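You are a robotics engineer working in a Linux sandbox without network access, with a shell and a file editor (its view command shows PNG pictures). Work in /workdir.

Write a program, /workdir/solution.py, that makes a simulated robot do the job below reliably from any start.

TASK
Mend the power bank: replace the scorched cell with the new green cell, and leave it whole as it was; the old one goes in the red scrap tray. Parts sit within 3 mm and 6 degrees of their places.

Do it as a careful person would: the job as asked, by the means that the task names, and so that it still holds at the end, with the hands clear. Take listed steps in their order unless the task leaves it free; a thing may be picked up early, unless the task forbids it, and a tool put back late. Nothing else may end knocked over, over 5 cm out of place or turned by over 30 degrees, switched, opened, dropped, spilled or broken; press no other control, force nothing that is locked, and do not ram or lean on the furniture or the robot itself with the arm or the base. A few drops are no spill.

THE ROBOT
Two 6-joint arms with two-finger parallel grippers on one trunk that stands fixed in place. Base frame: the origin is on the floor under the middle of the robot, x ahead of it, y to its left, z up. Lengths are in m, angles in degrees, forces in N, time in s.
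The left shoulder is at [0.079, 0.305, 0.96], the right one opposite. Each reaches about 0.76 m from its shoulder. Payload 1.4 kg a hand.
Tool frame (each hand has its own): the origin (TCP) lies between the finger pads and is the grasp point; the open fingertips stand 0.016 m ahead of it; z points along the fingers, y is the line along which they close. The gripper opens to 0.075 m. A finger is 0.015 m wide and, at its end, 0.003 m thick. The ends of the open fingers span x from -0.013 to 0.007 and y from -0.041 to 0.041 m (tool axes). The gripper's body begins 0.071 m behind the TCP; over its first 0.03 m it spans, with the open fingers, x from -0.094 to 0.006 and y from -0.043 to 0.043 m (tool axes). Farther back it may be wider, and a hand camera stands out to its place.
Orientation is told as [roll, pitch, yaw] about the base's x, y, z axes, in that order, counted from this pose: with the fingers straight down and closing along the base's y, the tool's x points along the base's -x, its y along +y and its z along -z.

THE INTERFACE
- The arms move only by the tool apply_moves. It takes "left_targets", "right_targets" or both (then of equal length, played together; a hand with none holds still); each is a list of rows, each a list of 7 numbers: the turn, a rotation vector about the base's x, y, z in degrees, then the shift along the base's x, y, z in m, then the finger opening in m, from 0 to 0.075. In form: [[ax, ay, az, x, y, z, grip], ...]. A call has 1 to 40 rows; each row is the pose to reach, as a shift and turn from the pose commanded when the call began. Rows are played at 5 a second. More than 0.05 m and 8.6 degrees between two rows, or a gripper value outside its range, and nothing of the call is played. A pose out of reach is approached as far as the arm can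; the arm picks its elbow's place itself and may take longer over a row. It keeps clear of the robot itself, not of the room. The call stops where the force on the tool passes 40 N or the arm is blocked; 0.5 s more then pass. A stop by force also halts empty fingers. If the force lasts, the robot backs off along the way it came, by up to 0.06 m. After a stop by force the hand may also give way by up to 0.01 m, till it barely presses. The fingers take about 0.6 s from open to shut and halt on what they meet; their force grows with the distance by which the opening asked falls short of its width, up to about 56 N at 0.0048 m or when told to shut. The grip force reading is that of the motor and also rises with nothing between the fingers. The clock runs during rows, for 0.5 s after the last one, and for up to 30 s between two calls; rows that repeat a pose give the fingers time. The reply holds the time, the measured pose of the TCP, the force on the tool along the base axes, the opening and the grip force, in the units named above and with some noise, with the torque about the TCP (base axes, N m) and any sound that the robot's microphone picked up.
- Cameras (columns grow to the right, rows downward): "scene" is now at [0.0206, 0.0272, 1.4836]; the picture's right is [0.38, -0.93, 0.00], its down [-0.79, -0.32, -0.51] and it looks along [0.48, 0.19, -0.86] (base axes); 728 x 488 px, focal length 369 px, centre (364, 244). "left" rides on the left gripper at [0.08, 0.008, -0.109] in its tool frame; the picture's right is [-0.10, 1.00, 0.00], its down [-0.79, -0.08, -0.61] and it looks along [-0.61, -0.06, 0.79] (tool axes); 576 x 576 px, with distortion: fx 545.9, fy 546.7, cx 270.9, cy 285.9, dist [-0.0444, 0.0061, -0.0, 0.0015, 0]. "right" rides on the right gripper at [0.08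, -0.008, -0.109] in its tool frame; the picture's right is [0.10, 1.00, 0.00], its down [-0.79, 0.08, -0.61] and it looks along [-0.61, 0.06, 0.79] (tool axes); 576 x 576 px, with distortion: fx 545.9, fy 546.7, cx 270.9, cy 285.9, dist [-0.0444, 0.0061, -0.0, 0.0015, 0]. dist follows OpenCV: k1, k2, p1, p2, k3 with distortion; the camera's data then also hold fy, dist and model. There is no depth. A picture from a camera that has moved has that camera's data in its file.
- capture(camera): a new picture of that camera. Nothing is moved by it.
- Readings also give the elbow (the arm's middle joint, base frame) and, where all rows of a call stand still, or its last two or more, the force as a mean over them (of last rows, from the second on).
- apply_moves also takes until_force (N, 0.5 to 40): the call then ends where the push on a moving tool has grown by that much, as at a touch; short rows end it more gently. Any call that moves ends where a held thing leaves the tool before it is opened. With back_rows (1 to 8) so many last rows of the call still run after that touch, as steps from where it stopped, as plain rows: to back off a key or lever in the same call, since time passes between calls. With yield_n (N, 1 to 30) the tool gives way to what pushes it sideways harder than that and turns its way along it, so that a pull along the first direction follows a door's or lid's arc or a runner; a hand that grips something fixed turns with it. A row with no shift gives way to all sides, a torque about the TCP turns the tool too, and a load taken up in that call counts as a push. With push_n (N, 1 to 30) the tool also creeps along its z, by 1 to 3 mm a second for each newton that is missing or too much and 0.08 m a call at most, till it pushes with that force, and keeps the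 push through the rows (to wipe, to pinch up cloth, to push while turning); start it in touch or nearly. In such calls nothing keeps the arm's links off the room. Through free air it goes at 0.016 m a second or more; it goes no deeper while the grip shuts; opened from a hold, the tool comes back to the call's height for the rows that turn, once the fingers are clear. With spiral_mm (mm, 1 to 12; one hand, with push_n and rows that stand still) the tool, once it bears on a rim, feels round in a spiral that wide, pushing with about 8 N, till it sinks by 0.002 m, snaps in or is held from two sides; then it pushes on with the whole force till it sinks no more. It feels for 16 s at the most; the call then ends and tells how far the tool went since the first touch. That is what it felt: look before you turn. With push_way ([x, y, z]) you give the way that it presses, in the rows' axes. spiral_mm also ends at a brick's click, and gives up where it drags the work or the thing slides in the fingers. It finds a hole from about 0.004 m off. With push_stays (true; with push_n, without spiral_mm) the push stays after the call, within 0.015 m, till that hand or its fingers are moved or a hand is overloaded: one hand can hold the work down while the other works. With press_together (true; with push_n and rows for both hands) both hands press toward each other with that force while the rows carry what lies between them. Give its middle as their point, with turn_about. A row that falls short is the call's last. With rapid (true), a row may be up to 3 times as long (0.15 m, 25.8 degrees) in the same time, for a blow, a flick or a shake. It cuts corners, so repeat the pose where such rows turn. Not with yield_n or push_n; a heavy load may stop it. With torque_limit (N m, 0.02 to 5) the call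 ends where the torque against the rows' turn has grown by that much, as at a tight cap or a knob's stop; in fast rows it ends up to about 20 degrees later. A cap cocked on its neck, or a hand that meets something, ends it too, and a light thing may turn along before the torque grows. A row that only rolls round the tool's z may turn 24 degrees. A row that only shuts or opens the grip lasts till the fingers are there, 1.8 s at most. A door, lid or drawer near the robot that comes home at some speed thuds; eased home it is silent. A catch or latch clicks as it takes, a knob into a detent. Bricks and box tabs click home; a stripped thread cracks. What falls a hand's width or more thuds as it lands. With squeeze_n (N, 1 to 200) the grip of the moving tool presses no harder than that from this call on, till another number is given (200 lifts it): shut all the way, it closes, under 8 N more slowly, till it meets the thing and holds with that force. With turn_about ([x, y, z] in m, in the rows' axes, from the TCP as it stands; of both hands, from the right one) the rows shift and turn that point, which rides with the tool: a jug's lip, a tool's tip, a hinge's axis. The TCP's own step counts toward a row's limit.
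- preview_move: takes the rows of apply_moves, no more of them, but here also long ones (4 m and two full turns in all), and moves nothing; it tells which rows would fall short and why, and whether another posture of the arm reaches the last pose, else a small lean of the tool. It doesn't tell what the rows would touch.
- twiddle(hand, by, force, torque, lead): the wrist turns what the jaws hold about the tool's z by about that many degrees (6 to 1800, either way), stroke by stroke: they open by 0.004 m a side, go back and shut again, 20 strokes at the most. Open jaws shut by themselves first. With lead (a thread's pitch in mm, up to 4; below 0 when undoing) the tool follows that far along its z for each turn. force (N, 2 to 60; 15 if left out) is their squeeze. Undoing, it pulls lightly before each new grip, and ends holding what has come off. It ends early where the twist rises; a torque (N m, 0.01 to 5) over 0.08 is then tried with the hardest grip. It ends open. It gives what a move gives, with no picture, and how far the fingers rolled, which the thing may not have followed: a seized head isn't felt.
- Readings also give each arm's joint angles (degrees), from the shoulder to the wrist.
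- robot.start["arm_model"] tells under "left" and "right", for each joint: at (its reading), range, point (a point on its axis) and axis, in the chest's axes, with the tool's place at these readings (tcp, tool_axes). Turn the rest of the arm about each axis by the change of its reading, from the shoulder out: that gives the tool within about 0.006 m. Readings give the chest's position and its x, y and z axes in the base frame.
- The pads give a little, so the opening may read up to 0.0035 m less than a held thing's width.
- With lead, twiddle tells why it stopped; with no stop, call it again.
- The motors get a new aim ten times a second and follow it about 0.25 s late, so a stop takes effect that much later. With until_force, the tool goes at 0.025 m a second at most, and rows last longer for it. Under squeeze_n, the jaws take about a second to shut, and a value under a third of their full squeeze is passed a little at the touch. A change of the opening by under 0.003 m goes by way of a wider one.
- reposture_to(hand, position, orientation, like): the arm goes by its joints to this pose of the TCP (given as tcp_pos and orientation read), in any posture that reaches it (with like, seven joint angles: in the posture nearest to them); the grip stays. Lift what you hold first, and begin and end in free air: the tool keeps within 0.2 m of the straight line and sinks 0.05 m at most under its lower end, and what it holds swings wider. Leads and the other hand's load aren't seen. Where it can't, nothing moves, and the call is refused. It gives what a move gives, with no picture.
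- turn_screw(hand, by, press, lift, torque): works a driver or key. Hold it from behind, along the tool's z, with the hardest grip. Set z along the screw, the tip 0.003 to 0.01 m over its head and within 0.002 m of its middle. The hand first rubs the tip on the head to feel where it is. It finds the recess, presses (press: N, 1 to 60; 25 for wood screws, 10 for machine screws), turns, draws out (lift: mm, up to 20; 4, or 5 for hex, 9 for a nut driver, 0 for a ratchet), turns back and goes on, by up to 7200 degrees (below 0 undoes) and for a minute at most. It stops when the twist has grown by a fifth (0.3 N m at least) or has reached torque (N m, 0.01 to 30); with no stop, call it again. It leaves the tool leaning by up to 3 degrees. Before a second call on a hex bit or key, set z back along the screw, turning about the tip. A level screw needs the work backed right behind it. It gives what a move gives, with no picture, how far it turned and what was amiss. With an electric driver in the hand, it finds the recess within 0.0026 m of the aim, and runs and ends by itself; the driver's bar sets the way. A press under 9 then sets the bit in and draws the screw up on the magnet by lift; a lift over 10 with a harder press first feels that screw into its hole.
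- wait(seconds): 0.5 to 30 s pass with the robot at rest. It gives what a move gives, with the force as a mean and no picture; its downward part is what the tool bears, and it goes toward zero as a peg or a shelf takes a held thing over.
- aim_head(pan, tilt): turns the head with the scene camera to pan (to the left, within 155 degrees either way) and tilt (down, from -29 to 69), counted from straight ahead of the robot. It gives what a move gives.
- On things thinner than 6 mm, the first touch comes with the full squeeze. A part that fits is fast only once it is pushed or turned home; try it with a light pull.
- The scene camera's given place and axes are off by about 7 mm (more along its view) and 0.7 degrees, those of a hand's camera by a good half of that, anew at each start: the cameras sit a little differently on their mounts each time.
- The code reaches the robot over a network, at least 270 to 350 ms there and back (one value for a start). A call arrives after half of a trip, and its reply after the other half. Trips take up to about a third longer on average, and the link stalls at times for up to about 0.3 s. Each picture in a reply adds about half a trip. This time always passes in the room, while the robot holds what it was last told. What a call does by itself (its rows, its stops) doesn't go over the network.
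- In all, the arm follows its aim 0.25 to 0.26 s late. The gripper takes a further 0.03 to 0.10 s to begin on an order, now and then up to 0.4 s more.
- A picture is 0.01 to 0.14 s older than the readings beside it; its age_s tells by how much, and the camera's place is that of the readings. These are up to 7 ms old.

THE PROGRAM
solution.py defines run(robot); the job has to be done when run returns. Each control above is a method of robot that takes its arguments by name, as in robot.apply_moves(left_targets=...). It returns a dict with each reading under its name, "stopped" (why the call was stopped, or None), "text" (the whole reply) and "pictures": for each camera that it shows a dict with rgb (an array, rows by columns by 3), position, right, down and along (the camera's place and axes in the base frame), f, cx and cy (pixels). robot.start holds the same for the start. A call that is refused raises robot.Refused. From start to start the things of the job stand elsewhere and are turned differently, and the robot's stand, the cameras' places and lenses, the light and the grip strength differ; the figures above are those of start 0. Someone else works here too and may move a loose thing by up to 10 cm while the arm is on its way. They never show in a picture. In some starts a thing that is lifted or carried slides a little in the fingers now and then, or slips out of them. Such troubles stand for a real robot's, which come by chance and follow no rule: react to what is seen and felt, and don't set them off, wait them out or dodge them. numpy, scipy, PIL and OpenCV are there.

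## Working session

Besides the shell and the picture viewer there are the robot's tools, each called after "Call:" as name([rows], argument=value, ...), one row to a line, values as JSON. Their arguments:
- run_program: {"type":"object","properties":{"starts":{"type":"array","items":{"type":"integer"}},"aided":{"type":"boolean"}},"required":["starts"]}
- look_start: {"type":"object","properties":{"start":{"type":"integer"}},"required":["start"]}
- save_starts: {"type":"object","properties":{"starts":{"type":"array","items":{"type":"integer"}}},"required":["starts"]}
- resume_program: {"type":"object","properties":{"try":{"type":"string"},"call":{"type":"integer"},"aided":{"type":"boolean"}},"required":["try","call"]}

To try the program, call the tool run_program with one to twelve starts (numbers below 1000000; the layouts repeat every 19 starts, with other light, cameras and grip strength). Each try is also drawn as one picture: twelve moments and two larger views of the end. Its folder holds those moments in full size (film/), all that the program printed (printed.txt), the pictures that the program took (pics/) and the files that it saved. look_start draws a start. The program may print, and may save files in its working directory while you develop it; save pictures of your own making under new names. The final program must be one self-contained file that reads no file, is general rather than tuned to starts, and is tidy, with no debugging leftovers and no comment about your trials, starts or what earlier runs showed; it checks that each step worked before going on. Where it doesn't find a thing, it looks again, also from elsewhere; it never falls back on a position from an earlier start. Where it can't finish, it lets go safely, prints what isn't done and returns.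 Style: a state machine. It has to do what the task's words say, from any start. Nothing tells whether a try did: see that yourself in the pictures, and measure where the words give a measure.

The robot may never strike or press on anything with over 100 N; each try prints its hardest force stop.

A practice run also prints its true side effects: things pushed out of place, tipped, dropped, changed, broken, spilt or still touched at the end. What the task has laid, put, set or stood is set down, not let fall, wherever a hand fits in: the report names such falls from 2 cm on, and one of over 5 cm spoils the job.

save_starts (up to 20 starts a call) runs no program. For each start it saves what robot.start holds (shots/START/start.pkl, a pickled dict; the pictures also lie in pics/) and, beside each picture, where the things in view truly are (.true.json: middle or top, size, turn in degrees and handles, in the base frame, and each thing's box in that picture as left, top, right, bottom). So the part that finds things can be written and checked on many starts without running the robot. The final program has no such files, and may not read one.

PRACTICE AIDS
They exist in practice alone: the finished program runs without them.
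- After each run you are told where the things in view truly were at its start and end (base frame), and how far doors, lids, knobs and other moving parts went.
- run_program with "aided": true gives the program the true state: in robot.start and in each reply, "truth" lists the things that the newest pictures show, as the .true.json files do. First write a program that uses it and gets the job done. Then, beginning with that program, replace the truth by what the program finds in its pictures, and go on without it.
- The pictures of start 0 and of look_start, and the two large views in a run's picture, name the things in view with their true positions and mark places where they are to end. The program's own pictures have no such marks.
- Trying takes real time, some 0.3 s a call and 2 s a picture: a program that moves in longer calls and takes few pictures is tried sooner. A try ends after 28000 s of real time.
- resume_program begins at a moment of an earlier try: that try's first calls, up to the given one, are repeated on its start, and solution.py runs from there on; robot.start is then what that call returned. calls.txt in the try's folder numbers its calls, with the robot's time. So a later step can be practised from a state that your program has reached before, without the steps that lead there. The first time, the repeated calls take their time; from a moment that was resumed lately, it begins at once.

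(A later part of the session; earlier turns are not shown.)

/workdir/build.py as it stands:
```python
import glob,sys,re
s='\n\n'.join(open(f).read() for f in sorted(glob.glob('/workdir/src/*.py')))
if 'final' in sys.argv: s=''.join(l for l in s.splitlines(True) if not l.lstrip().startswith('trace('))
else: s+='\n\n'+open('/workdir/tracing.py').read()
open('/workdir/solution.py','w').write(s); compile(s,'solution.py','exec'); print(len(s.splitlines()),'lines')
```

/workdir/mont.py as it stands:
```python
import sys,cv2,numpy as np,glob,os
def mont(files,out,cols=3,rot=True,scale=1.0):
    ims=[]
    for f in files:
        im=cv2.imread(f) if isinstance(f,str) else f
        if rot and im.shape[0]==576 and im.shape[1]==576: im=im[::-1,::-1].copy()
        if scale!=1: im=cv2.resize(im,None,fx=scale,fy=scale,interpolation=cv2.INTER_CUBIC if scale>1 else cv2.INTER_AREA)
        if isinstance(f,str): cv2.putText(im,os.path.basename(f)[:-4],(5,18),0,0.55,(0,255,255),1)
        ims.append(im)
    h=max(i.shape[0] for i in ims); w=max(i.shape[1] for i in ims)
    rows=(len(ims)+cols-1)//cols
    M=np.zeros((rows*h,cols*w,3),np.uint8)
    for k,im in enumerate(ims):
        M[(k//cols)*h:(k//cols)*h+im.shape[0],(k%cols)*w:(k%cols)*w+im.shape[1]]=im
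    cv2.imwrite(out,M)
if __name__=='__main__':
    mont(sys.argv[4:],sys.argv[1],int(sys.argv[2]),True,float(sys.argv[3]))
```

```bash
cd /workdir && cat src/50_bench.py src/55_planner.py
```

```text
# ---------------------------------------------------------------------------
# The bench: where everything is, as the cameras tell it
# ---------------------------------------------------------------------------

TABLE_HEIGHT = 0.73
GOOD_MATCH = 0.5
GRID_STEP, GRID_HALF = 4 * MM, 125
GRID = np.dstack([*np.mgrid[-GRID_HALF:GRID_HALF, -GRID_HALF:GRID_HALF], np.zeros((2 * GRID_HALF,) * 2)]) * GRID_STEP
FLAT_RESTS = ((0, 0), (180, 0), (90, 0), (-90, 0))


def grid_index(points):
    index = np.clip(np.round(points[..., :2] / GRID_STEP).astype(int) + GRID_HALF, 0, 2 * GRID_HALF - 1)
    return index[..., 0], index[..., 1]


def depth_within(mask):
    """For each square of the grid, how far it is from the nearest one outside the mask."""
    return cv2.distanceTransform(np.uint8(mask), cv2.DIST_L2, 5) * GRID_STEP


def level_spread(placed, degrees, millimetres):
    """Covariance, in its own frame, of a thing that may have turned and shifted that much on the table."""
    change = adjoint(pose(placed[:3, :3].T))
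    return change @ spread((0.3, 0.3, degrees), (millimetres, millimetres, 0.5)) @ change.T


class Look(NamedTuple):
    """A picture, its camera's pose, the robot's parts in it, and the doubt about a pose seen in it."""
    view: View
    camera: np.ndarray
    own: list
    doubt: object


class Bench:
    """All poses are in the vise's frame, whose y points away from the robot."""

    def __init__(self, robot):
        self.robot = robot
        self.arms = [Arm(robot, side) for side in ("left", "right")]
        self.vise, self.rack = Thing("vise", VISE, BLUE), Thing("rack", RACK, BLACK)
        self.vise.pose = self.rack.pose = np.eye(4)
        self.plate, self.tray = Thing("plate of the arms", ARM_PLATE, BLACK), Thing("scrap tray", TRAY, RED)
        self.cover = Part("cover", COVER, BLUE, ((0, 0), (90, 0), (-90, 0)), (0, 0, 38),
                          guided=66, free=74, bite=50, snaps=True)
        self.board = Part("charging board", BOARD, GREEN, FLAT_RESTS, (0, 0, 94.7),
                          guided=7.5, free=7.5, bite=2, snaps=True)
        self.bridge = Part("contact bridge", BRIDGE, ORANGE, FLAT_RESTS, (0, 0, 85.7), guided=16.5, free=16.5, bite=2)
        self.cells = [cell("cell", GREEN, socket) for socket in SOCKETS]
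        self.old, self.new = cell("scorched cell", BLACK, 0), cell("new cell", GREEN, 0)
        self.old.pose, self.new.pose, self.new.seated = None, None, False
        self.bare, self.heights = np.ones(GRID.shape[:2], bool), np.zeros(GRID.shape[:2])

    def things(self, *but):
        """The things whose places are known."""
        every = [self.vise, self.rack, self.plate, self.tray, self.cover, self.board, self.bridge,
                 self.old, self.new, *self.cells]
        return [thing for thing in every if thing.pose is not None and thing not in but]

    def around(self, look, *but):
        return look.own + [(thing.shape, inv(look.camera) @ thing.pose) for thing in self.things(*but)]

    def picture(self, camera):
        return View(self.robot.capture(camera=camera)["pictures"][camera])

    def find_bank(self, view):
        """Set up the vise's frame from a picture of the head's that shows the closed bank."""
        camera = shift(z=-TABLE_HEIGHT) @ view.pose
        whole = Thing("power bank", VISE + moved(COVER, self.cover.seat), BLUE)
        for overlap, placed in spot(view, camera, whole, [])[:3]:
            if placed[:2, 1] @ placed[:2, 3] < 0:
                placed = placed @ turn(Z * np.pi)
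            found = fit(view, whole.shape, inv(camera) @ placed, spread((0.1, 0.1, 8), (6, 6, 1)))
            trace("note", "bank", overlap, found.match)
            if overlap > 0.55 and found.match > 0.6:
                self.plate.pose = inv(view.pose @ found.pose)
                for arm in self.arms:
                    arm.base = self.plate.pose
                    arm.update_pose()
                return True
        return False

    def fit_vise(self, look):
        """Fit the vise together with what is snapped fast to it."""
        fast = (self.vise, self.rack, *(part for part in (self.board, self.cover) if part.seated))
        return fit(look.view, joined(fast), inv(look.camera), 2 * look.doubt(np.eye(4)), self.around(look, *fast))

    def look_from_head(self, point=(0, -0.04, 0)):
        way = carry(inv(self.plate.pose), point) - self.robot.start["pictures"]["scene"]["position"] * Z
        self.robot.aim_head(pan=float(np.arctan2(way[1], way[0]) / DEG),
                            tilt=float(min(np.arcsin(-unit(way)[2]) / DEG + 2, 68)))
        view = self.picture("scene")
        look = Look(view, self.plate.pose @ view.pose, [], lambda placed: spread((0.4, 0.4, 1), 4))
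        found = self.fit_vise(look)
        trace("note", "head vise", found.match, found.support)
        if found.match > GOOD_MATCH:
            look = Look(view, inv(found.pose), [], lambda placed: spread(0.3, 1))
        return look

    def look_from_hand(self, arm):
        """Take a picture, and learn from it how the camera sits on the hand and where the hand is."""
        view, fingers = self.picture(arm.side), hand_shape(arm.side, round(arm.gap / MM * 2) / 2)
        if not arm.load and len(arm.mount_errors) < 9:
            found = fit(view, fingers, inv(arm.given_mount), spread(0.4, 3))
            trace("note", "mount", found.match, tw(inv(arm.given_mount @ found.pose)))
            if found.match > GOOD_MATCH:
                arm.mount_errors.append(to_twist(inv(arm.given_mount @ found.pose)))
        look = Look(view, arm.pose @ arm.mount, [(fingers, inv(arm.mount))], arm.doubt)
        if arm.load:
            self.measure_hold(look, arm)
        found = self.fit_vise(look)
        trace("vise", self, arm, look, found)
        if found.match > GOOD_MATCH and found.support > 25:
            covariance = np.linalg.inv(found.information + np.linalg.inv(spread(10, 50)))
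            change = adjoint(shift(*-arm.pose[:3, 3]))
            arm.learn(inv(found.pose @ from_twist(covariance @ found.gradient)), 3 * change @ covariance @ change.T)
        return look._replace(camera=arm.pose @ arm.mount)

    def measure_hold(self, look, arm):
        """Find how the load sits between the fingers, where it may have slid and turned."""
        part, others = arm.load, self.around(look, arm.load)
        change = adjoint(inv(arm.hold) @ shift(z=10 * MM))
        near, wide = (fit(look.view, part.shape, inv(arm.mount) @ arm.hold, change @ play @ change.T, others)
                      for play in (spread(0.7, 0.7), spread((1.5, 8, 1.5), (4, 0.7, 4))))
        found = wide if wide.match > near.match + 0.1 else near
        trace("hold", self, arm, look, near, wide)
        if found.match > 0.35:
            arm.hold = arm.mount @ found.pose
            arm.update_pose()

    def hue_share(self, look, thing, placed, hue):
        """How much of what shows of the thing's coloured body, at a pose in the camera's frame, has the hue."""
        rows, columns = np.nonzero(thing.shape.silhouette(look.view, placed, thing.hue))
        every = len(rows) // 1500 + 1
        rows, columns = rows[::every], columns[::every]
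        rays = np.column_stack([(np.column_stack([columns, rows]) - look.view.centre) / look.view.focal,
                                np.ones(len(rows))])
        depth, solid = thing.shape.cast(placed, rays)
        shown = (depth < 9) & (thing.shape.paints[solid] == thing.hue)
        for shape, where in self.around(look, thing):
            shown &= shape.cast(where, rays)[0] > depth
        return look.view.like[rows[shown], columns[shown], hue].sum() / (shown.sum() + 5)

    def measure(self, look, thing, guess, covariance):
        """Fit the thing near the guess; if it is there, take that as its pose."""
        found = fit(look.view, thing.shape, inv(look.camera) @ guess, covariance + look.doubt(guess),
                    self.around(look, thing))
        there = found.match > GOOD_MATCH and (thing.hue == BLACK or self.hue_share(look, thing, found.pose, thing.hue) > 0.1)
        trace("measure", self, thing, look, guess, found, there)
        if there:
            thing.pose = look.camera @ found.pose
        return there

    def discover(self, look, thing):
        """Look for the thing anywhere on the table."""
        off_table = depth_within(~self.bare)
        places = [placed for _, placed in spot(look.view, look.camera, thing, self.around(look, thing))
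                  if off_table[grid_index(carry(placed, thing.skin))].min() < 0.03]
        return any(self.measure(look, thing, placed, level_spread(placed, 8, 4)) for placed in places[:3])

    def map_table(self, look):
        """Find the bare table top: what is smooth, of one tint and joined to the ground round the vise."""
        smooth = cv2.GaussianBlur(look.view.rgb, (0, 0), 1.2)
        rough = np.sqrt(np.sum(np.square(np.gradient(np.log(smooth + 15), axis=(0, 1))), axis=(0, 3)))
        pixels = look.view.pixels(carry(inv(look.camera), GRID))
        ring = (np.abs(np.linalg.norm(GRID / (0.12, 0.08, 1), axis=2) - 1) < 0.05) & look.view.shows(pixels)
        columns, rows = pixels[ring].astype(int).T
        tint = chroma(smooth)
        even = (rough < 0.05) & (np.linalg.norm(tint - np.median(tint[rows, columns], axis=0), axis=2) < 0.06)
        _, labels = cv2.connectedComponents(cv2.morphologyEx(np.uint8(even), cv2.MORPH_OPEN, np.ones((5, 5))),
                                            connectivity=4)
        bare = np.isin(labels, labels[rows, columns]) & (labels > 0)
        self.bare = (sample(np.float32(bare), pixels) > 0.5) & look.view.shows(pixels)

    def map_heights(self, look):
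        """Take whatever is neither bare nor a known thing to be in the way: low near the robot, tall beyond the vise."""
        known = np.max([shape.silhouette(look.view, placed) for shape, placed in self.around(look)], axis=0)
        known = sample(cv2.dilate(known, np.ones((13, 13))), look.view.pixels(carry(inv(look.camera), GRID))) > 0
        depth = depth_within(~self.bare & ~known)
        tall = (GRID[..., 1] > 0.06) | (np.abs(GRID[..., 0]) > 0.42)
        self.heights = np.minimum(np.interp(depth, (0.006, 0.012, 0.12), (0, 0.04, 0.27)), np.where(tall, 1, 0.05))

    def find_scorched(self, look):
        """The socket's cell that alone is not green is the scorched one."""
        shares = [self.hue_share(look, one, inv(look.camera) @ one.pose, GREEN) for one in self.cells]
        worst, second = np.argsort(shares)[:2]
        trace("note", "green shares", np.array(shares))
        if shares[worst] > 0.5 * shares[second] or shares[second] < 0.2:
            return False
        self.old.pose = self.old.seat = self.new.seat = self.cells.pop(worst).seat
        return True

    def clearance(self, points, *but):
        """How far each point is from everything but the table."""
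        heights = self.heights[grid_index(points)]
        return np.min([thing.distance(points) for thing in self.things(*but)]
                      + [np.where(heights > 0, points[..., 2] - heights, 1)], axis=0)


@functools.lru_cache(maxsize=None)
def joined(things):
    return Shape(*[solid for thing in things for solid in moved(thing.solids, getattr(thing, "seat", thing.pose))])
# ---------------------------------------------------------------------------
# Choosing grasps, places and ways
# ---------------------------------------------------------------------------

MARGIN = 18 * MM
PITCH_COSTS = {15: 0, 25: 1, 5: 1.5, 35: 2.5, 45: 4}
BACK_OFF = unit(np.array([0.3, 0, -1]))


class Plan(NamedTuple):
    """Which arm takes the part, the part's pose in the tool's frame, and where it goes."""
    arm: Arm
    hold: np.ndarray
    width: float
    goal: np.ndarray

    @property
    def opening(self):
        return self.width + 22 * MM


def pointing(heading, pitch):
    """The tool's turn with the camera behind and the fingers leaning forward from straight down."""
    return turn(Z * heading * DEG) @ turn(-Y * pitch * DEG) @ FINGERS_DOWN


def backed(tool, distance):
    """The tool drawn back so that what was between the fingers stays in its camera's view."""
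    return tool @ shift(*BACK_OFF * distance)


class Planner:
    def __init__(self, bench):
        self.bench = bench

    def room(self, tool, opening, *but):
        points, needs = hand_skin(round(opening / MM))
        points = carry(tool, points)
        return (np.minimum(self.bench.clearance(points, *but), np.where(needs > 0, points[:, 2], 1)) - needs).min()

    def strain(self, arm, tools, opening, *but):
        """A cost for getting near things and joint limits at the tool poses; infinite if one can't be taken."""
        postures = []
        for tool in tools:
            postures.append(arm.joints_for(tool, *postures[-1:], rounds=1))
            if postures[-1] is None:
                return np.inf
        room = min(self.room(tool, opening, *but) for tool in tools)
        slack = np.abs(np.array(postures)[:, None] - arm.limits).min() / (12 * DEG)
        return np.inf if room < 0 else 12 * max(1 - room / MARGIN, 0) ** 2 + 5 * max(1 - slack, 0) ** 2

    def grasps(self, part):
        """(cost, the part's pose, its pose in the tool's frame, its width) for ways to take it from above."""
        for spin in range(0, 180, 15) if part.round and not part.seated else [0]:
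            for heading, (pitch, cost) in itertools.product((0, 180), PITCH_COSTS.items()):
                tip = part.bite + 7 * MM * abs(np.sin((pitch + 4) * DEG))
                tool = shift(z=tip) @ pointing(heading, pitch) @ shift(1 * MM, 0, -15.5 * MM)
                yield cost, part.pose @ turn(Z * spin * DEG), inv(tool), part.high[1] - part.low[1]

    def parking_places(self, part):
        """(cost, pose) of places on the bare table, with room around them for the hand."""
        bench, tall = self.bench, part.high[2] > 0.03
        wanted = {bench.new: 0.09 if tall else 0.06, bench.tray: 0.06 if tall else 0.035}
        crowding = np.max([1 - depth_within(bench.bare) / 0.04] + [
            1 - thing.distance(GRID + 0.01 * Z) / wanted.get(thing, 0.07 if tall else 0.035)
            for thing in bench.things(part)], axis=0)
        places = []
        for heading in (0, 30, -30, 60, -60, 90, -90):
            footprint = np.zeros((41, 41), np.uint8)
            corners = carry(turn(Z * heading * DEG), part.shape.corners)[:, 1::-1] / GRID_STEP + 20
            worst = cv2.dilate(crowding, cv2.fillConvexPoly(footprint, cv2.convexHull(np.int32(corners.round())), 1))
            costs = 10 * np.maximum(worst, 0) ** 2 + 8 * np.linalg.norm(GRID, axis=2) + abs(heading) / 30
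            costs[worst > 0.7] = np.inf
            for _ in range(30):
                best = np.unravel_index(costs.argmin(), costs.shape)
                places.append((costs[best], shift(*GRID[best]) @ turn(Z * heading * DEG)))
                costs[np.linalg.norm(GRID - GRID[best], axis=2) < 0.022] = np.inf
        return places

    def tray_places(self):
        tray = self.bench.tray.pose
        return [(40 * abs(x) + 80 * abs(y), tray @ shift(x, y, TRAY_FLOOR) @ turn(Z * heading * DEG))
                for x in (0, -0.025, 0.025) for y in (0, -0.018, 0.018) for heading in range(0, 360, 20)]

    def plan(self, part, places, rise):
        """The cheapest way to take the part and lower it from `rise` above one of the (cost, pose) places."""
        lift = shift(z=(part.free if part.seated else 0) + 0.02)
        picks, best = [], (np.inf, None)
        for arm, (cost, placed, hold, width) in itertools.product(self.bench.arms, list(self.grasps(part))):
            plan, tool = Plan(arm, hold, width, None), placed @ inv(hold)
            cost += 3 * (not arm.sights) + self.strain(arm, [tool, lift @ tool, backed(tool, 0.05)], plan.opening, part)
            picks.append((cost, placed, plan))
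        for pick_cost, placed, plan in sorted(picks, key=lambda pick: pick[0]):
            for place_cost, goal in sorted(places, key=lambda place: place[0]):
                cost = pick_cost + place_cost + 0.7 * np.linalg.norm(difference(goal, placed)[:3])
                if cost < best[0]:
                    tool = goal @ inv(plan.hold)
                    cost += self.strain(plan.arm, [tool, shift(z=rise) @ tool], plan.opening, part)
                    if cost < best[0]:
                        best = cost, plan._replace(goal=goal), placed
        if best[1]:
            part.pose = best[2]
        trace("plan", part, best)
        return best[1]

    def vantage(self, arm, point, distance, heading):
        """(cost, tool pose) from which the open hand's camera sees the point, about along the heading."""
        best = np.inf, None
        for swing, (pitch, cost) in itertools.product(sorted(range(-160, 181, 20), key=abs), PITCH_COSTS.items()):
            cost += abs(swing) / 15
            if cost < best[0]:
                tool = backed(shift(*point) @ pointing(heading + swing, pitch), distance)
                best = min(best, (cost + self.strain(arm, [tool], OPEN), tool), key=lambda entry: entry[0])
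        return best

    def travel(self, arm, goal):
        """Go to the joint angles by the lowest way that keeps the hand and its load clear of everything."""
        def room_at(joints):
            tool = arm.pose_at(joints)
            room = self.room(tool, arm.gap if arm.load else max(arm.gap, arm.grip), arm.load)
            if not arm.load:
                return room
            points = carry(tool @ arm.hold, arm.load.skin)
            return min(room, self.bench.clearance(points, arm.load).min(), points[:, 2].min())

        def raised(joints, level):
            tool = arm.forward(joints)[0]
            higher = arm.solve(shift(z=max(level - tool[2, 3], 0)) @ tool, joints, limited=False)
            return joints if higher is None else np.clip(higher, *arm.limits)

        if goal is None:
            raise Trouble(f"a place is out of the {arm.side} arm's reach")
        lowest, best = min(arm.forward(joints)[0][2, 3] for joints in (arm.joints, goal)), (np.inf,)
        for rise in (0, 0.02, 0.04, 0.06, 0.09, 0.12, 0.16, 0.2, 0.26):
            if rise < best[0]:
                corners = [arm.joints, raised(arm.joints, lowest + rise), raised(goal, lowest + rise), goal]
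                rooms = np.array([room_at(joints) for joints in arm.sweep(corners, 0.012)])
                cost = rise + np.sum(np.maximum(1 - rooms / MARGIN, 0) ** 3)
                best = min(best, (cost, corners, rooms), key=lambda entry: entry[0])
        _, corners, rooms = best
        trace("note", "travel", arm.side, best[0], rooms[[0, rooms.argmin(), -1]] / MM)
        if rooms.min() < min(rooms[0], rooms[-1], 0) - 2 * MM:
            raise Trouble(f"there is no clear way for the {arm.side} arm")
        arm.play(arm.sweep(corners, 0.016 if arm.load else 0.025) + [goal])

    def go(self, arm, tool):
        self.travel(arm, arm.joints_for(tool))

    def withdraw(self, arm):
        """Fold the arm up and turn it outward, clear of the bench and of the head's view."""
        toward = inv(arm.base)[:3, 3] - arm.pivots[0]
        heading = np.arctan2(toward[1], toward[0]) + (50 if arm.side == "left" else -50) * DEG
        rest = np.r_[heading * arm.axes[0, 2], np.radians([-8, 104, 76, 90, 0])]
        if np.abs(arm.joints - rest).max() > 3 * DEG:
            self.travel(arm, rest)
```

```bash
cd /workdir && cat src/60_job.py; cat tracing.py; cat lg.sh
```

```text
# ---------------------------------------------------------------------------
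# The job as a state machine: each state is a method that returns the next
# ---------------------------------------------------------------------------

ON_TABLE, IN_TRAY, IN_BANK = "on the table", "in the scrap tray", "in the power bank"
TRIES = 5


class Job:
    def __init__(self, robot):
        self.robot = robot
        self.bench = bench = Bench(robot)
        self.planner = Planner(bench)
        self.steps = [(bench.cover, ON_TABLE), (bench.board, ON_TABLE), (bench.bridge, ON_TABLE), (bench.old, IN_TRAY),
                      (bench.new, IN_BANK), (bench.bridge, IN_BANK), (bench.board, IN_BANK), (bench.cover, IN_BANK)]
        self.part = self.place = self.plan = self.arm = None
        self.troubles = 0

    def run(self):
        state = self.find_bank
        while state:
            trace("state", self, state)
            try:
                state = state()
            except (Trouble, self.robot.Refused) as trouble:
                print(f"{state.__name__}: {trouble}")
                self.troubles += 1
                state = self.recover if self.troubles < TRIES else self.give_up

    # Finding things

    def find_bank(self):
        if self.bench.find_bank(View(self.robot.start["pictures"]["scene"])):
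            return self.survey
        for pan in (0, 35, -35, 70, -70):
            self.robot.aim_head(pan=pan, tilt=55)
            if self.bench.find_bank(self.bench.picture("scene")):
                return self.survey
        print("The power bank is nowhere to be seen.")
        return self.report

    def overview(self):
        for arm in self.bench.arms:
            if not arm.load:
                self.planner.withdraw(arm)
        return self.bench.look_from_head()

    def survey(self):
        bench, look = self.bench, self.overview()
        bench.map_table(look)
        for thing in (bench.tray, bench.new):
            bench.discover(look, thing)
        bench.map_heights(look)
        trace("map", bench, look)
        return self.next_step

    def peer(self, arm, point, distance, heading):
        """Look at a point with the open hand's camera; None if the arm can't get there."""
        _, tool = self.planner.vantage(arm, point, distance, heading)
        if tool is None:
            return None
        arm.grip = OPEN
        self.planner.go(arm, tool)
        return self.bench.look_from_hand(arm)

    def heading(self):
        ahead = -inv(self.plan.hold)[:3, 0]
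        return np.arctan2(ahead[1], ahead[0]) / DEG

    def next_step(self):
        if not self.steps:
            return self.finish
        self.part, self.place = self.steps[0]
        if self.part is self.bench.old and self.part.seated and self.part.pose is None:
            return self.find_scorched
        if self.part.pose is None or self.place == IN_TRAY:
            return self.search
        return self.choose

    def find_scorched(self):
        heading = self.heading()
        for swing in (35, 0, 60, -30):
            look = self.peer(self.arm, (0, 0, 0.085), 0.075, heading + swing * np.cos(heading * DEG))
            if look and self.bench.find_scorched(look):
                return self.next_step
        raise Trouble("no one cell looks scorched")

    def search(self):
        bench, look = self.bench, self.overview()
        for thing in [bench.tray] * (self.place == IN_TRAY) + [self.part] * (self.part.pose is None):
            if not bench.discover(look, thing):
                raise Trouble(f"the {thing.name} is not to be seen")
        return self.choose

    # Taking a part

    def places(self):
        if self.place == ON_TABLE:
            return self.planner.parking_places(self.part), 0.03
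        if self.place == IN_TRAY:
            return self.planner.tray_places(), 0.045
        spins = (0, np.pi) if self.part.round else (0,)
        return [(0, self.part.seat @ turn(Z * spin)) for spin in spins], self.part.free + 0.02

    def choose(self):
        plan = self.planner.plan(self.part, *self.places())
        if plan is None:
            raise Trouble(f"neither hand can put the {self.part.name} {self.place}")
        self.plan, self.arm = plan, plan.arm
        for arm in self.bench.arms:
            if arm is not self.arm:
                self.planner.withdraw(arm)
        return self.approach if self.arm.sights else self.calibrate

    def calibrate(self):
        for swing, distance in ((0, 0.11), (30, 0.08), (-30, 0.08)):
            self.peer(self.arm, (0, 0, 0.1), distance, self.heading() + swing)
        if not self.arm.sights:
            raise Trouble(f"the {self.arm.side} hand's camera does not see the vise")
        return self.choose

    def grasp_pose(self):
        return self.part.pose @ inv(self.plan.hold)

    def approach(self):
        """Come down to the part in stages, making sure at each that it is still where it was."""
        arm, part, bench = self.arm, self.part, self.bench
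        arm.grip = self.plan.opening
        self.planner.go(arm, backed(self.grasp_pose(), 0.06))
        for distance in (0.015, 0):
            look = bench.look_from_hand(arm)
            if part.seated:
                if not part.snaps and not part.round:
                    bench.measure(look, part, part.seat, spread(0.5, 0.5))
            elif not bench.measure(look, part, part.pose, level_spread(part.pose, 0.1 if part.round else 3, 5)):
                arm.glide(backed(self.grasp_pose(), 0.07))
                if not bench.discover(bench.look_from_hand(arm), part):
                    part.pose = None
                raise Trouble(f"the {part.name} is not where it was")
            arm.settle(backed(self.grasp_pose(), distance), 0.9 * MM + distance / 10, step=0.008)
        return self.grasp

    def grasp(self):
        arm, part = self.arm, self.part
        arm.set_grip(0)
        if abs(arm.gap - self.plan.width) > 3.5 * MM:
            raise Trouble(f"the fingers did not close on the {part.name}")
        arm.load, arm.hold = part, inv(arm.pose) @ part.pose
        arm.hold[1, 3] = 0
        return self.lift

    def check_load(self):
        if self.arm.gap < self.plan.width - 4 * MM:
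            raise Trouble(f"the {self.part.name} slipped out of the fingers")

    def lift(self):
        arm, part = self.arm, self.part
        rise, part.seated = (part.free if part.seated else 0) + 0.018, False
        arm.glide(shift(z=rise) @ arm.pose, step=3 * MM, touching=True)
        self.check_load()
        self.bench.look_from_hand(arm)
        return self.line_up if self.place == IN_BANK else self.carry_over

    # Putting it down

    def over(self, height, aside=(0, 0)):
        """The tool's pose that holds the part that high over its goal."""
        return shift(*aside, height) @ self.plan.goal @ inv(self.arm.hold)

    def height(self):
        return (self.part.pose - self.plan.goal)[2, 3]

    def carry_over(self):
        arm, bench = self.arm, self.bench
        self.planner.go(arm, self.over(0.04 if self.place == IN_TRAY else 0.02))
        self.check_load()
        look = bench.look_from_hand(arm)
        if self.place == IN_TRAY:
            tray, before = bench.tray, bench.tray.pose
            if not (bench.measure(look, tray, before, level_spread(before, 3, 5)) or bench.discover(look, tray)):
                raise Trouble("the scrap tray is not where it was")
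            self.plan = self.plan._replace(goal=shift(*(tray.pose - before)[:3, 3]) @ self.plan.goal)
        return self.set_down

    def set_down(self):
        """Lower the part until it stays behind the command."""
        self.arm.settle(self.over(6 * MM), 1.5 * MM, step=6 * MM)
        for height in np.arange(0, -15, -2.5) * MM:
            self.arm.glide(self.over(height), step=2 * MM, touching=True)
            self.check_load()
            trace("note", "down", height / MM, self.height() / MM)
            if self.height() > height + 2.5 * MM:
                return self.release
        raise Trouble(f"the {self.part.name} met nothing to rest on")

    def line_up(self):
        """See the part and the bank together, first from beside the bank and then from right above it."""
        arm, part = self.arm, self.part
        self.planner.go(arm, self.over(part.free + 0.012, (0, -0.03)))
        self.check_load()
        self.bench.look_from_hand(arm)
        arm.settle(self.over(part.free + 6 * MM), 1.5 * MM, step=8 * MM)
        for _ in range(3):
            arm.settle(self.over(part.guided + 3 * MM), 0.8 * MM, step=4 * MM)
            self.check_load()
            self.bench.look_from_hand(arm)
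            trace("note", "lined", tw(inv(self.plan.goal) @ part.pose))
            if np.linalg.norm((part.pose - self.plan.goal)[:2, 3]) < 0.8 * MM:
                break
        return self.insert

    def insert(self):
        """Lower the part onto its guides, feeling round for them wherever it stays behind."""
        arm, part, aside = self.arm, self.part, np.zeros(2)
        arm.heard = ""
        for height in np.linspace(part.guided - 4 * MM, 0, int(part.guided / 0.009) + 2):
            arm.glide(self.over(height, aside), step=1.5 * MM, touching=True)
            trace("note", "insert", height / MM, tw(inv(self.plan.goal) @ part.pose))
            for radius in (1, 1.8, 2.6, 3.4, None):
                self.check_load()
                if self.height() < max(height + 3 * MM, 4 * MM):
                    break
                if radius is None:
                    raise Trouble(f"the {part.name} does not go in")
                circle = [aside + radius * MM * np.array([np.cos(a), np.sin(a)]) for a in np.arange(13) * 30 * DEG]
                arm.play([arm.joints_for(self.over(height - 1 * MM, at), arm.joints) for at in circle + [aside]], True)
                trace("note", "wiggle", radius, tw(inv(self.plan.goal) @ part.pose))
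        return self.press

    def press(self):
        """Push the part home: until it clicks if it has a catch, else until it rests."""
        arm, part = self.arm, self.part
        for depth in np.arange(3, 25 if part.snaps else 4, 3) * MM:
            if "snap" in arm.heard:
                break
            arm.glide(self.over(-depth), step=3 * MM, touching=True)
            trace("note", "press", depth / MM, tw(inv(self.plan.goal) @ part.pose))
        return self.release

    def let_go(self):
        arm = self.arm
        arm.glide(arm.pose, touching=True)
        arm.load = None
        arm.set_grip(self.plan.opening)
        arm.glide(backed(arm.pose, 0.05), step=8 * MM)

    def release(self):
        self.let_go()
        return self.verify

    def verify(self):
        """See that the part is where it should be, now that it is free of the fingers."""
        part, goal = self.part, self.plan.goal
        look = self.bench.look_from_hand(self.arm)
        if not self.bench.measure(look, part, part.pose, spread(2, 2)):
            trace("note", "VERIFY FAILED")
        off = to_twist(inv(goal) @ part.pose)
        trace("note", "verify", tw(inv(goal) @ part.pose))
        if self.place == IN_BANK:
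            if abs(off[5]) > 2 * MM:
                raise Trouble(f"the {part.name} is not seated")
            part.pose, part.seated = part.seat, True
        self.steps.pop(0)
        self.troubles = 0
        return self.next_step

    # Ending

    def recover(self):
        arm = self.arm
        if arm and arm.load and arm.gap > self.plan.width - 4 * MM:
            arm.glide(shift(z=max(self.part.free + 0.012 - self.height(), 0)) @ arm.pose, step=4 * MM, touching=True)
            return self.line_up if self.place == IN_BANK else self.carry_over
        if arm and arm.grip == 0:
            lost = arm.load
            self.let_go()
            if lost:
                lost.pose = None
        return self.next_step

    def give_up(self):
        return self.report

    def finish(self):
        for arm in self.bench.arms:
            self.planner.withdraw(arm)
        return self.report

    def report(self):
        for part, place in self.steps:
            print(f"Not done: putting the {part.name} {place}.")
        if not self.steps:
            print("The power bank is mended.")


def run(robot):
    Job(robot).run()
# dev-only hooks, appended by build.py
import sys,time; sys.path.insert(0,'/workdir')
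from rec import Rec
np.set_printoptions(precision=2,suppress=True,linewidth=220)
_T={'log':sys.stdout,'robot':None,'t0':time.process_time(),'draw':True,'dir':'.'}
_N={'cover':'blue cover','charging board':'charging board','contact bridge':'orange contact bridge','scorched cell':'scorched cell','new cell':'new green cell','scrap tray':'red scrap tray'}
def tw(T): t=to_twist(T); return np.r_[t[:3]/DEG,t[3:]/MM]
def _w(*a):
    print(f"{_T['robot'].n:4d}",*[round(float(x),2) if isinstance(x,(float,np.floating)) else x for x in a],file=_T['log'],flush=True)
def _true(name):
    r=_T['robot']; c=[t for t in r.start.get('truth') or [] if t['name']=='blue cover']
    t=[t for t in r.last.get('truth') or [] if t['name']==_N.get(name) and 'centre' in t]
    if not c or not t: return ''
    c=c[0]; t=t[0]; B=shift(*c['centre'][:2],.73)@turn(Z*c['yaw']*DEG)
    return f"TRUE {carry(inv(B),t['centre'])/MM} yaw {t['yaw']-c['yaw']} tilt {t['tilt']}"
def _draw(look,shape,T,others,col):
    if not _T['draw']: return
    n=_T['robot'].n
    if _T.get('n')!=n: _T['n']=n; _T['im']=cv2.resize((255*(np.clip(look.view.rgb[:,:,::-1],0,255)/255)**.75).astype('uint8'),None,fx=1.5,fy=1.5,interpolation=cv2.INTER_CUBIC)
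    im=_T['im']
    for p in shape.edges(look.view,T,others).pixels: cv2.circle(im,tuple(int(round(x*8)) for x in (p+.5)*1.5-.5),9,col,-1,cv2.LINE_AA,3)
    cv2.imwrite(f"{_T['dir']}/f{n:04d}.jpg",im[::-1,::-1] if im.shape[0]==im.shape[1] else im)
def trace(kind,*a):
    if _T['robot'] is None: return
    if kind=='note': _w('  ',*a)
    elif kind=='state': _w('==',a[1].__name__,a[0].part and a[0].part.name,a[0].place,'cpu',round(time.process_time()-_T['t0']))
    elif kind=='move':
        arm,r,n=a; s=arm.side
        _w('     mv',s[0],n,'t',r['clock'],(arm.pose[:3,3]/MM).round(1),'F',r[s+'_ft_force'],'gap',arm.gap/MM,r[s+'_grip_force'],r['stopped'] or '',*[l for l in r['text'].splitlines() if 'heard' in l])
    elif kind=='vise':
        b,arm,look,f=a; d=difference(inv(f.pose)@inv(arm.mount),arm.pose)
        creep=tw(inv(arm.forward(arm.motors)[0])@arm.base@look.view.pose@inv(arm.given_mount))[3:]
        _w('   vise',f.match,round(f.support),'corr',np.r_[d[:3]/DEG,d[3:]/MM],'creep',creep,'q',(arm.joints/DEG).round())
        fast=(b.vise,b.rack,*(p for p in (b.board,b.cover) if p.seated)); _draw(look,joined(fast),f.pose,b.around(look,*fast),(0,0,255))
        _draw(look,*look.own[0],[],(255,255,0))
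    elif kind=='hold':
        b,arm,look,n,w=a; p=arm.load; f=w if w.match>n.match+.1 else n
        _w('   hold',p.name,n.match,tw(arm.mount@n.pose@inv(arm.hold)),w.match,tw(arm.mount@w.pose@inv(arm.hold)),'mid',carry(look.camera@f.pose,p.middle)/MM,_true(p.name))
        _draw(look,p.shape,f.pose,b.around(look,p),(0,255,255))
    elif kind=='measure':
        b,t,look,g,f,there=a
        _w('   measure',t.name,there,f.match,round(f.support),tw(inv(g)@look.camera@f.pose),'mid',carry(look.camera@f.pose,t.middle)/MM,_true(t.name))
        _draw(look,t.shape,f.pose,b.around(look,t),(255,0,255) if there else (255,255,255))
    elif kind=='plan':
        p,best=a
        if best[1]:
            pl=best[1]; T=best[2]@inv(pl.hold)
            _w('   plan',p.name,best[0],pl.arm.side,'tool z',T[:3,2],'goal',tw(pl.goal))
def run(robot):
    robot=Rec(robot); _T['robot']=robot; _T['log']=open('log.txt','w')
    Job(robot).run()
#!/bin/bash
# lg.sh run from to [exclude-regex]
awk -v a=$2 -v b=$3 '$1>=a && $1<=b' runs/$1/log.txt | grep -Ev "${4:-travel|mount}" | sed 's/creep.*//; s/  */ /g; s/\[ /[/g' | cut -c1-210
```

```bash
cd /workdir && ls runs | tr '\n' ' ' && ls runs/010_start16 | head -30 && cat rec.py dev.py fitsets.py harvest.py
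```

```text
002_start1 003_start0 004_start0 005_start0 006_start0 006_start17 006_start3 006_start7 007_start19 007_start20 007_start21 007_start22 007_start23 007_start24 007_start25 007_start26 007_start27 007_start28 008_start29 008_start30 008_start31 008_start32 008_start33 008_start34 008_start35 008_start36 008_start37 009_start0 010_start1 010_start10 010_start11 010_start15 010_start16 010_start17 010_start18 010_start2 010_start3 010_start5 010_start6 010_start7 calls.txt
f0004.jpg
f0006.jpg
f0008.jpg
f0010.jpg
f0012.jpg
f0014.jpg
f0021.jpg
f0028.jpg
film
film.png
log.txt
pics
printed.txt
rec.pkl
solution.py
import pickle,time,cv2,numpy as np
class Rec:
    """dev wrapper: records every reply"""
    def __init__(s,robot):
        s._r=robot; s.start=robot.start; s.Refused=robot.Refused; s.f=open('rec.pkl','wb'); s.n=0; s.truth={}; s._put('start',{},robot.start)
    def _put(s,name,kw,rep):
        d=dict(rep); d['pictures']={k:{**p,'rgb':cv2.imencode('.png',np.ascontiguousarray(p['rgb']))[1]} for k,p in (rep.get('pictures') or {}).items()}
        for t in rep.get('truth') or []:
            if 'centre' in t: s.truth[t['name']]=t
        s.last=rep
        pickle.dump((name,kw,d),s.f); s.f.flush()
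    def __getattr__(s,name):
        def call(**kw):
            s.n+=1
            try: rep=getattr(s._r,name)(**kw)
            except s.Refused as e: s._put(name,kw,{'refused':str(e)}); raise
            s._put(name,kw,rep); return rep
        return call
def load(path):
    out=[]
    with open(path,'rb') as f:
        while True:
            try: name,kw,d=pickle.load(f)
            except EOFError: return out
            for p in d['pictures'].values(): p['rgb']=cv2.imdecode(p['rgb'],1)
            out.append((name,kw,d))
class End(BaseException): pass
class Replay:
    class Refused(Exception): pass
    def __init__(s,path): s.log=load(path); s.start=s.last=s.log[0][2]; s.n=0; s.truth={}
    def __getattr__(s,name):
        def call(**kw):
            s.n+=1
            if s.n>=len(s.log) or s.log[s.n][0]!=name: raise End(f'replay ends at {s.n}: asked {name}')
            d=s.last=s.log[s.n][2]
            if 'refused' in d: raise s.Refused(d['refused'])
            for t in d.get('truth') or []:
                if 'centre' in t: s.truth[t['name']]=t
            return d
        return call
import glob,pickle,json,sys
for f in sorted(glob.glob('/workdir/src/*.py')): exec(compile(open(f).read(),f,'exec'))
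exec(compile(open('/workdir/tracing.py').read(),'/workdir/tracing.py','exec')); TR=_T
from mont import mont
R0=np.diag([-1.,1.,-1.])
def toolpose(r,side): return pose(Rotation.from_euler('xyz',r[side+'_orientation'],degrees=True).as_matrix()@R0,r[side+'_tcp_pos'])
def draw(view,items,s=1.5,gamma=0.7,hide=(),rot=True):
    im=(255*(np.clip(view.rgb[:,:,::-1],0,255)/255)**gamma).astype('uint8'); im=cv2.resize(im,None,fx=s,fy=s,interpolation=cv2.INTER_CUBIC)
    cols=[(0,0,255),(0,255,255),(255,0,255),(255,255,0),(0,128,255),(255,255,255)]
    for k,(sh,T) in enumerate(items):
        e=sh.edges(view,T,[x for j,x in enumerate(items) if j!=k]+list(hide))
        for p in e.pixels: cv2.circle(im,tuple(int(round(x*8)) for x in (p+.5)*s-.5),7,cols[k%6],-1,cv2.LINE_AA,3)
    return im[::-1,::-1].copy() if rot and view.size[0]==view.size[1] else im
def tw(T): t=to_twist(T); return np.r_[t[:3]/DEG,t[3:]/MM]
from dev import *
from rec import *
SH={'vise':Shape(*VISE),'rack':Shape(*RACK),'plate of the arms':Shape(*ARM_PLATE),'scrap tray':Shape(*TRAY),'cover':Shape(*COVER),'charging board':Shape(*BOARD),'contact bridge':Shape(*BRIDGE),'cell':Shape(*cell_solids(GREEN)),'new cell':Shape(*cell_solids(GREEN)),'scorched cell':Shape(*cell_solids(BLACK))}
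NM={'cover':'blue cover','charging board':'charging board','contact bridge':'orange contact bridge','scorched cell':'scorched cell','new cell':'new green cell','scrap tray':'red scrap tray'}
def cases(name,states,pat='runs/*/fits.pkl',per=2):
    for f in sorted(glob.glob(pat)):
        L=load(f.replace('fits','rec')); c=[t for t in L[0][2]['truth'] if t['name']=='blue cover'][0]
        Rz=turn(Z*c['yaw']*DEG); o=carry(inv(Rz),np.r_[c['centre'][:2],0]); B=Rz@shift(*np.round(o[:2],2),.73); cnt={}
        for d in pickle.load(open(f,'rb')):
            if d['name']!=name or d['state'] not in states or d['cam']=='scene': continue
            cnt[d['state']]=cnt.get(d['state'],0)+1
            if cnt[d['state']]>(per[d['state']] if isinstance(per,dict) else per): continue
            rep=L[d['n']][2]; t=[t for t in rep['truth'] if t['name']==NM[name] and 'centre' in t]
            if not t: continue
            d['true']=carry(inv(B),t[0]['centre']); d['tilt']=t[0]['tilt']; d['view']=View(rep['pictures'][d['cam']]); d['run']=f[5:-9]
            d['others']=[(hand_shape(d['cam'],round(d['gap']*2000)/2),inv(d['mount']))]+[(SH[n],inv(d['camera'])@T) for n,T in d['things']]
            yield d
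# replay a run with its own solution.py and store what each fit saw
import sys,pickle,io,contextlib,os
from rec import *
for p in sys.argv[1:]:
    if os.path.exists(p+'/fits.pkl'): continue
    G={'__name__':'sol'}; import types; m=types.ModuleType('sol'); sys.modules['sol']=m; G=m.__dict__
    exec(compile(open(p+'/solution.py').read(),'sol','exec'),G); r=Replay(p+'/rec.pkl'); out=[]; st=[None]
    def trace(kind,*a):
        if kind=='state': st[0]=a[1].__name__
        if kind in('hold','measure'):
            b=a[0]; look=a[2]; th=a[1].load if kind=='hold' else a[1]; cam=r.log[r.n][1]['camera']; arm=[x for x in b.arms if x.side==cam]
            out.append(dict(n=r.n,kind=kind,state=st[0],name=th.name,cam=cam,camera=look.camera,guess=th.pose if kind=='hold' else a[3],things=[(t.name,t.pose) for t in b.things(th)],mount=arm[0].mount if arm else None,gap=arm[0].gap if arm else None))
    G['trace']=trace
    try:
        with contextlib.redirect_stdout(io.StringIO()): G['Job'](r).run()
    except End as e: print(p,e)
    pickle.dump(out,open(p+'/fits.pkl','wb'))
```

View /workdir/start0/pics/000_scene.png

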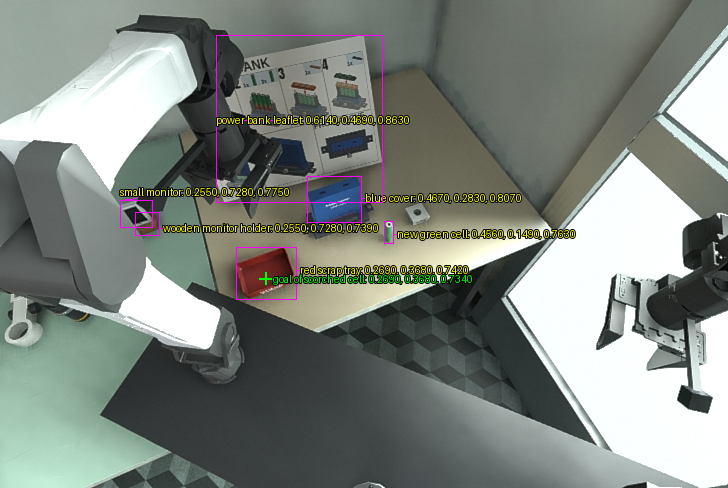

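```bash
cd /workdir && export OMP_NUM_THREADS=1 OPENBLAS_NUM_THREADS=1 && cat t.py | head -50; cat t2.py | head -60
```

```text
from fitsets import *
C=list(cases('new cell',('approach','lift','line_up'),per={'approach':2,'lift':1,'line_up':1}))
sh=Shape(*cell_solids(GREEN),spacing=.0015); R={}; ims=[]
for k,d in enumerate(C):
    if d['state']=='approach': d['true'][2]=.0325
    g=pose(d['guess'][:3,:3] if d['kind']=='hold' else np.eye(3),d['true'])@shift(z=-.0325); A=adjoint(shift(z=.0325)); P=inv(d['camera'])@g
    ray=unit(inv(P)[:3,3]-.0325*Z); cov=spread(.1,3); cov[3:,3:]-=np.outer(ray,ray)*9e-6*.99999
    f=fit(d['view'],sh,P,A@cov@A.T,d['others']); e=sh.edges(d['view'],f.pose,d['others']); ev,ex=edge_evidence(d['view'],e,4)
    b=(ev*np.exp(-.5*(ex/2.5)**2)).argmax(1); r=ex[np.arange(len(b)),b]; w=ev[np.arange(len(b)),b]; pts=sh.points[e.index]; sc=np.linalg.norm(e.slopes[:,3:],axis=1)*MM
    for p,o,rr,ww,s in zip(pts,sh.owner[e.index],r,w,sc):
        if ww<.1: continue
        c=unit(p[:2])@unit(ray[:2]); where='near' if c>.6 else 'far' if c<-.6 else 'side'
        R.setdefault((int(o),'bot' if p[2]<1e-4 else 'top' if p[2]>.0649 else 'low' if p[2]<.04 else 'up',where,d['kind']),[]).append(rr/s)
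    if k%4 in (1,2) and len(ims)<10:
        im=draw(d['view'],[(sh,f.pose)],4,hide=d['others'],rot=False); c=(d['view'].pixels(carry(f.pose,.0365*Z))*4).astype(int)
        ims.append(im[max(c[1]-470,0):c[1]+470,c[0]-170:c[0]+170][::-1,::-1].copy())
for k in sorted(R): print(k,len(R[k]),np.percentile(R[k],[25,50,75]))
mont(ims[:5],'v/m.png',5)
from dev import *
D=pickle.load(open('servo.pkl','rb'))
im=np.full((900,1500,3),255,'uint8')
for S in D:
    R=[(s['qs'][-1]-p['qs'][-1],s['q']-p['q'],s['qs'][-1]-s['q'],p['qs'][-1]-p['q']) for p,s in zip(S,S[1:]) if s['state'] in('approach','line_up')]
    dc,dq,e,e0=np.array(R).transpose(1,0,2)/DEG
    off=np.array([(np.median(e[dq[:,j]>.3,j])+np.median(e[dq[:,j]<-.3,j]))/2 for j in range(6)]); f=np.array([(np.median(e[dq[:,j]>.3,j])-np.median(e[dq[:,j]<-.3,j]))/2 for j in range(6)])
    print(len(R),'off',off,'f',f)
    for j in range(6):
        ox,oy=250+500*(j%3),225+450*(j//3)
        for k in range(-3,4): cv2.line(im,(ox+k*75,oy-200),(ox+k*75,oy+200),(200,200,200) if k else (0,0,0)); cv2.line(im,(ox-230,oy+k*75),(ox+230,oy+k*75),(200,200,200) if k else (0,0,0))
        for a,b in zip(dc[:,j]+e0[:,j]-off[j],e[:,j]-off[j]): cv2.circle(im,(int(ox+150*np.clip(a,-1.5,1.5)+np.clip(a,-20,20)),int(oy-300*b)),2,(200,0,0),-1)
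cv2.imwrite('v/m.png',im)
```

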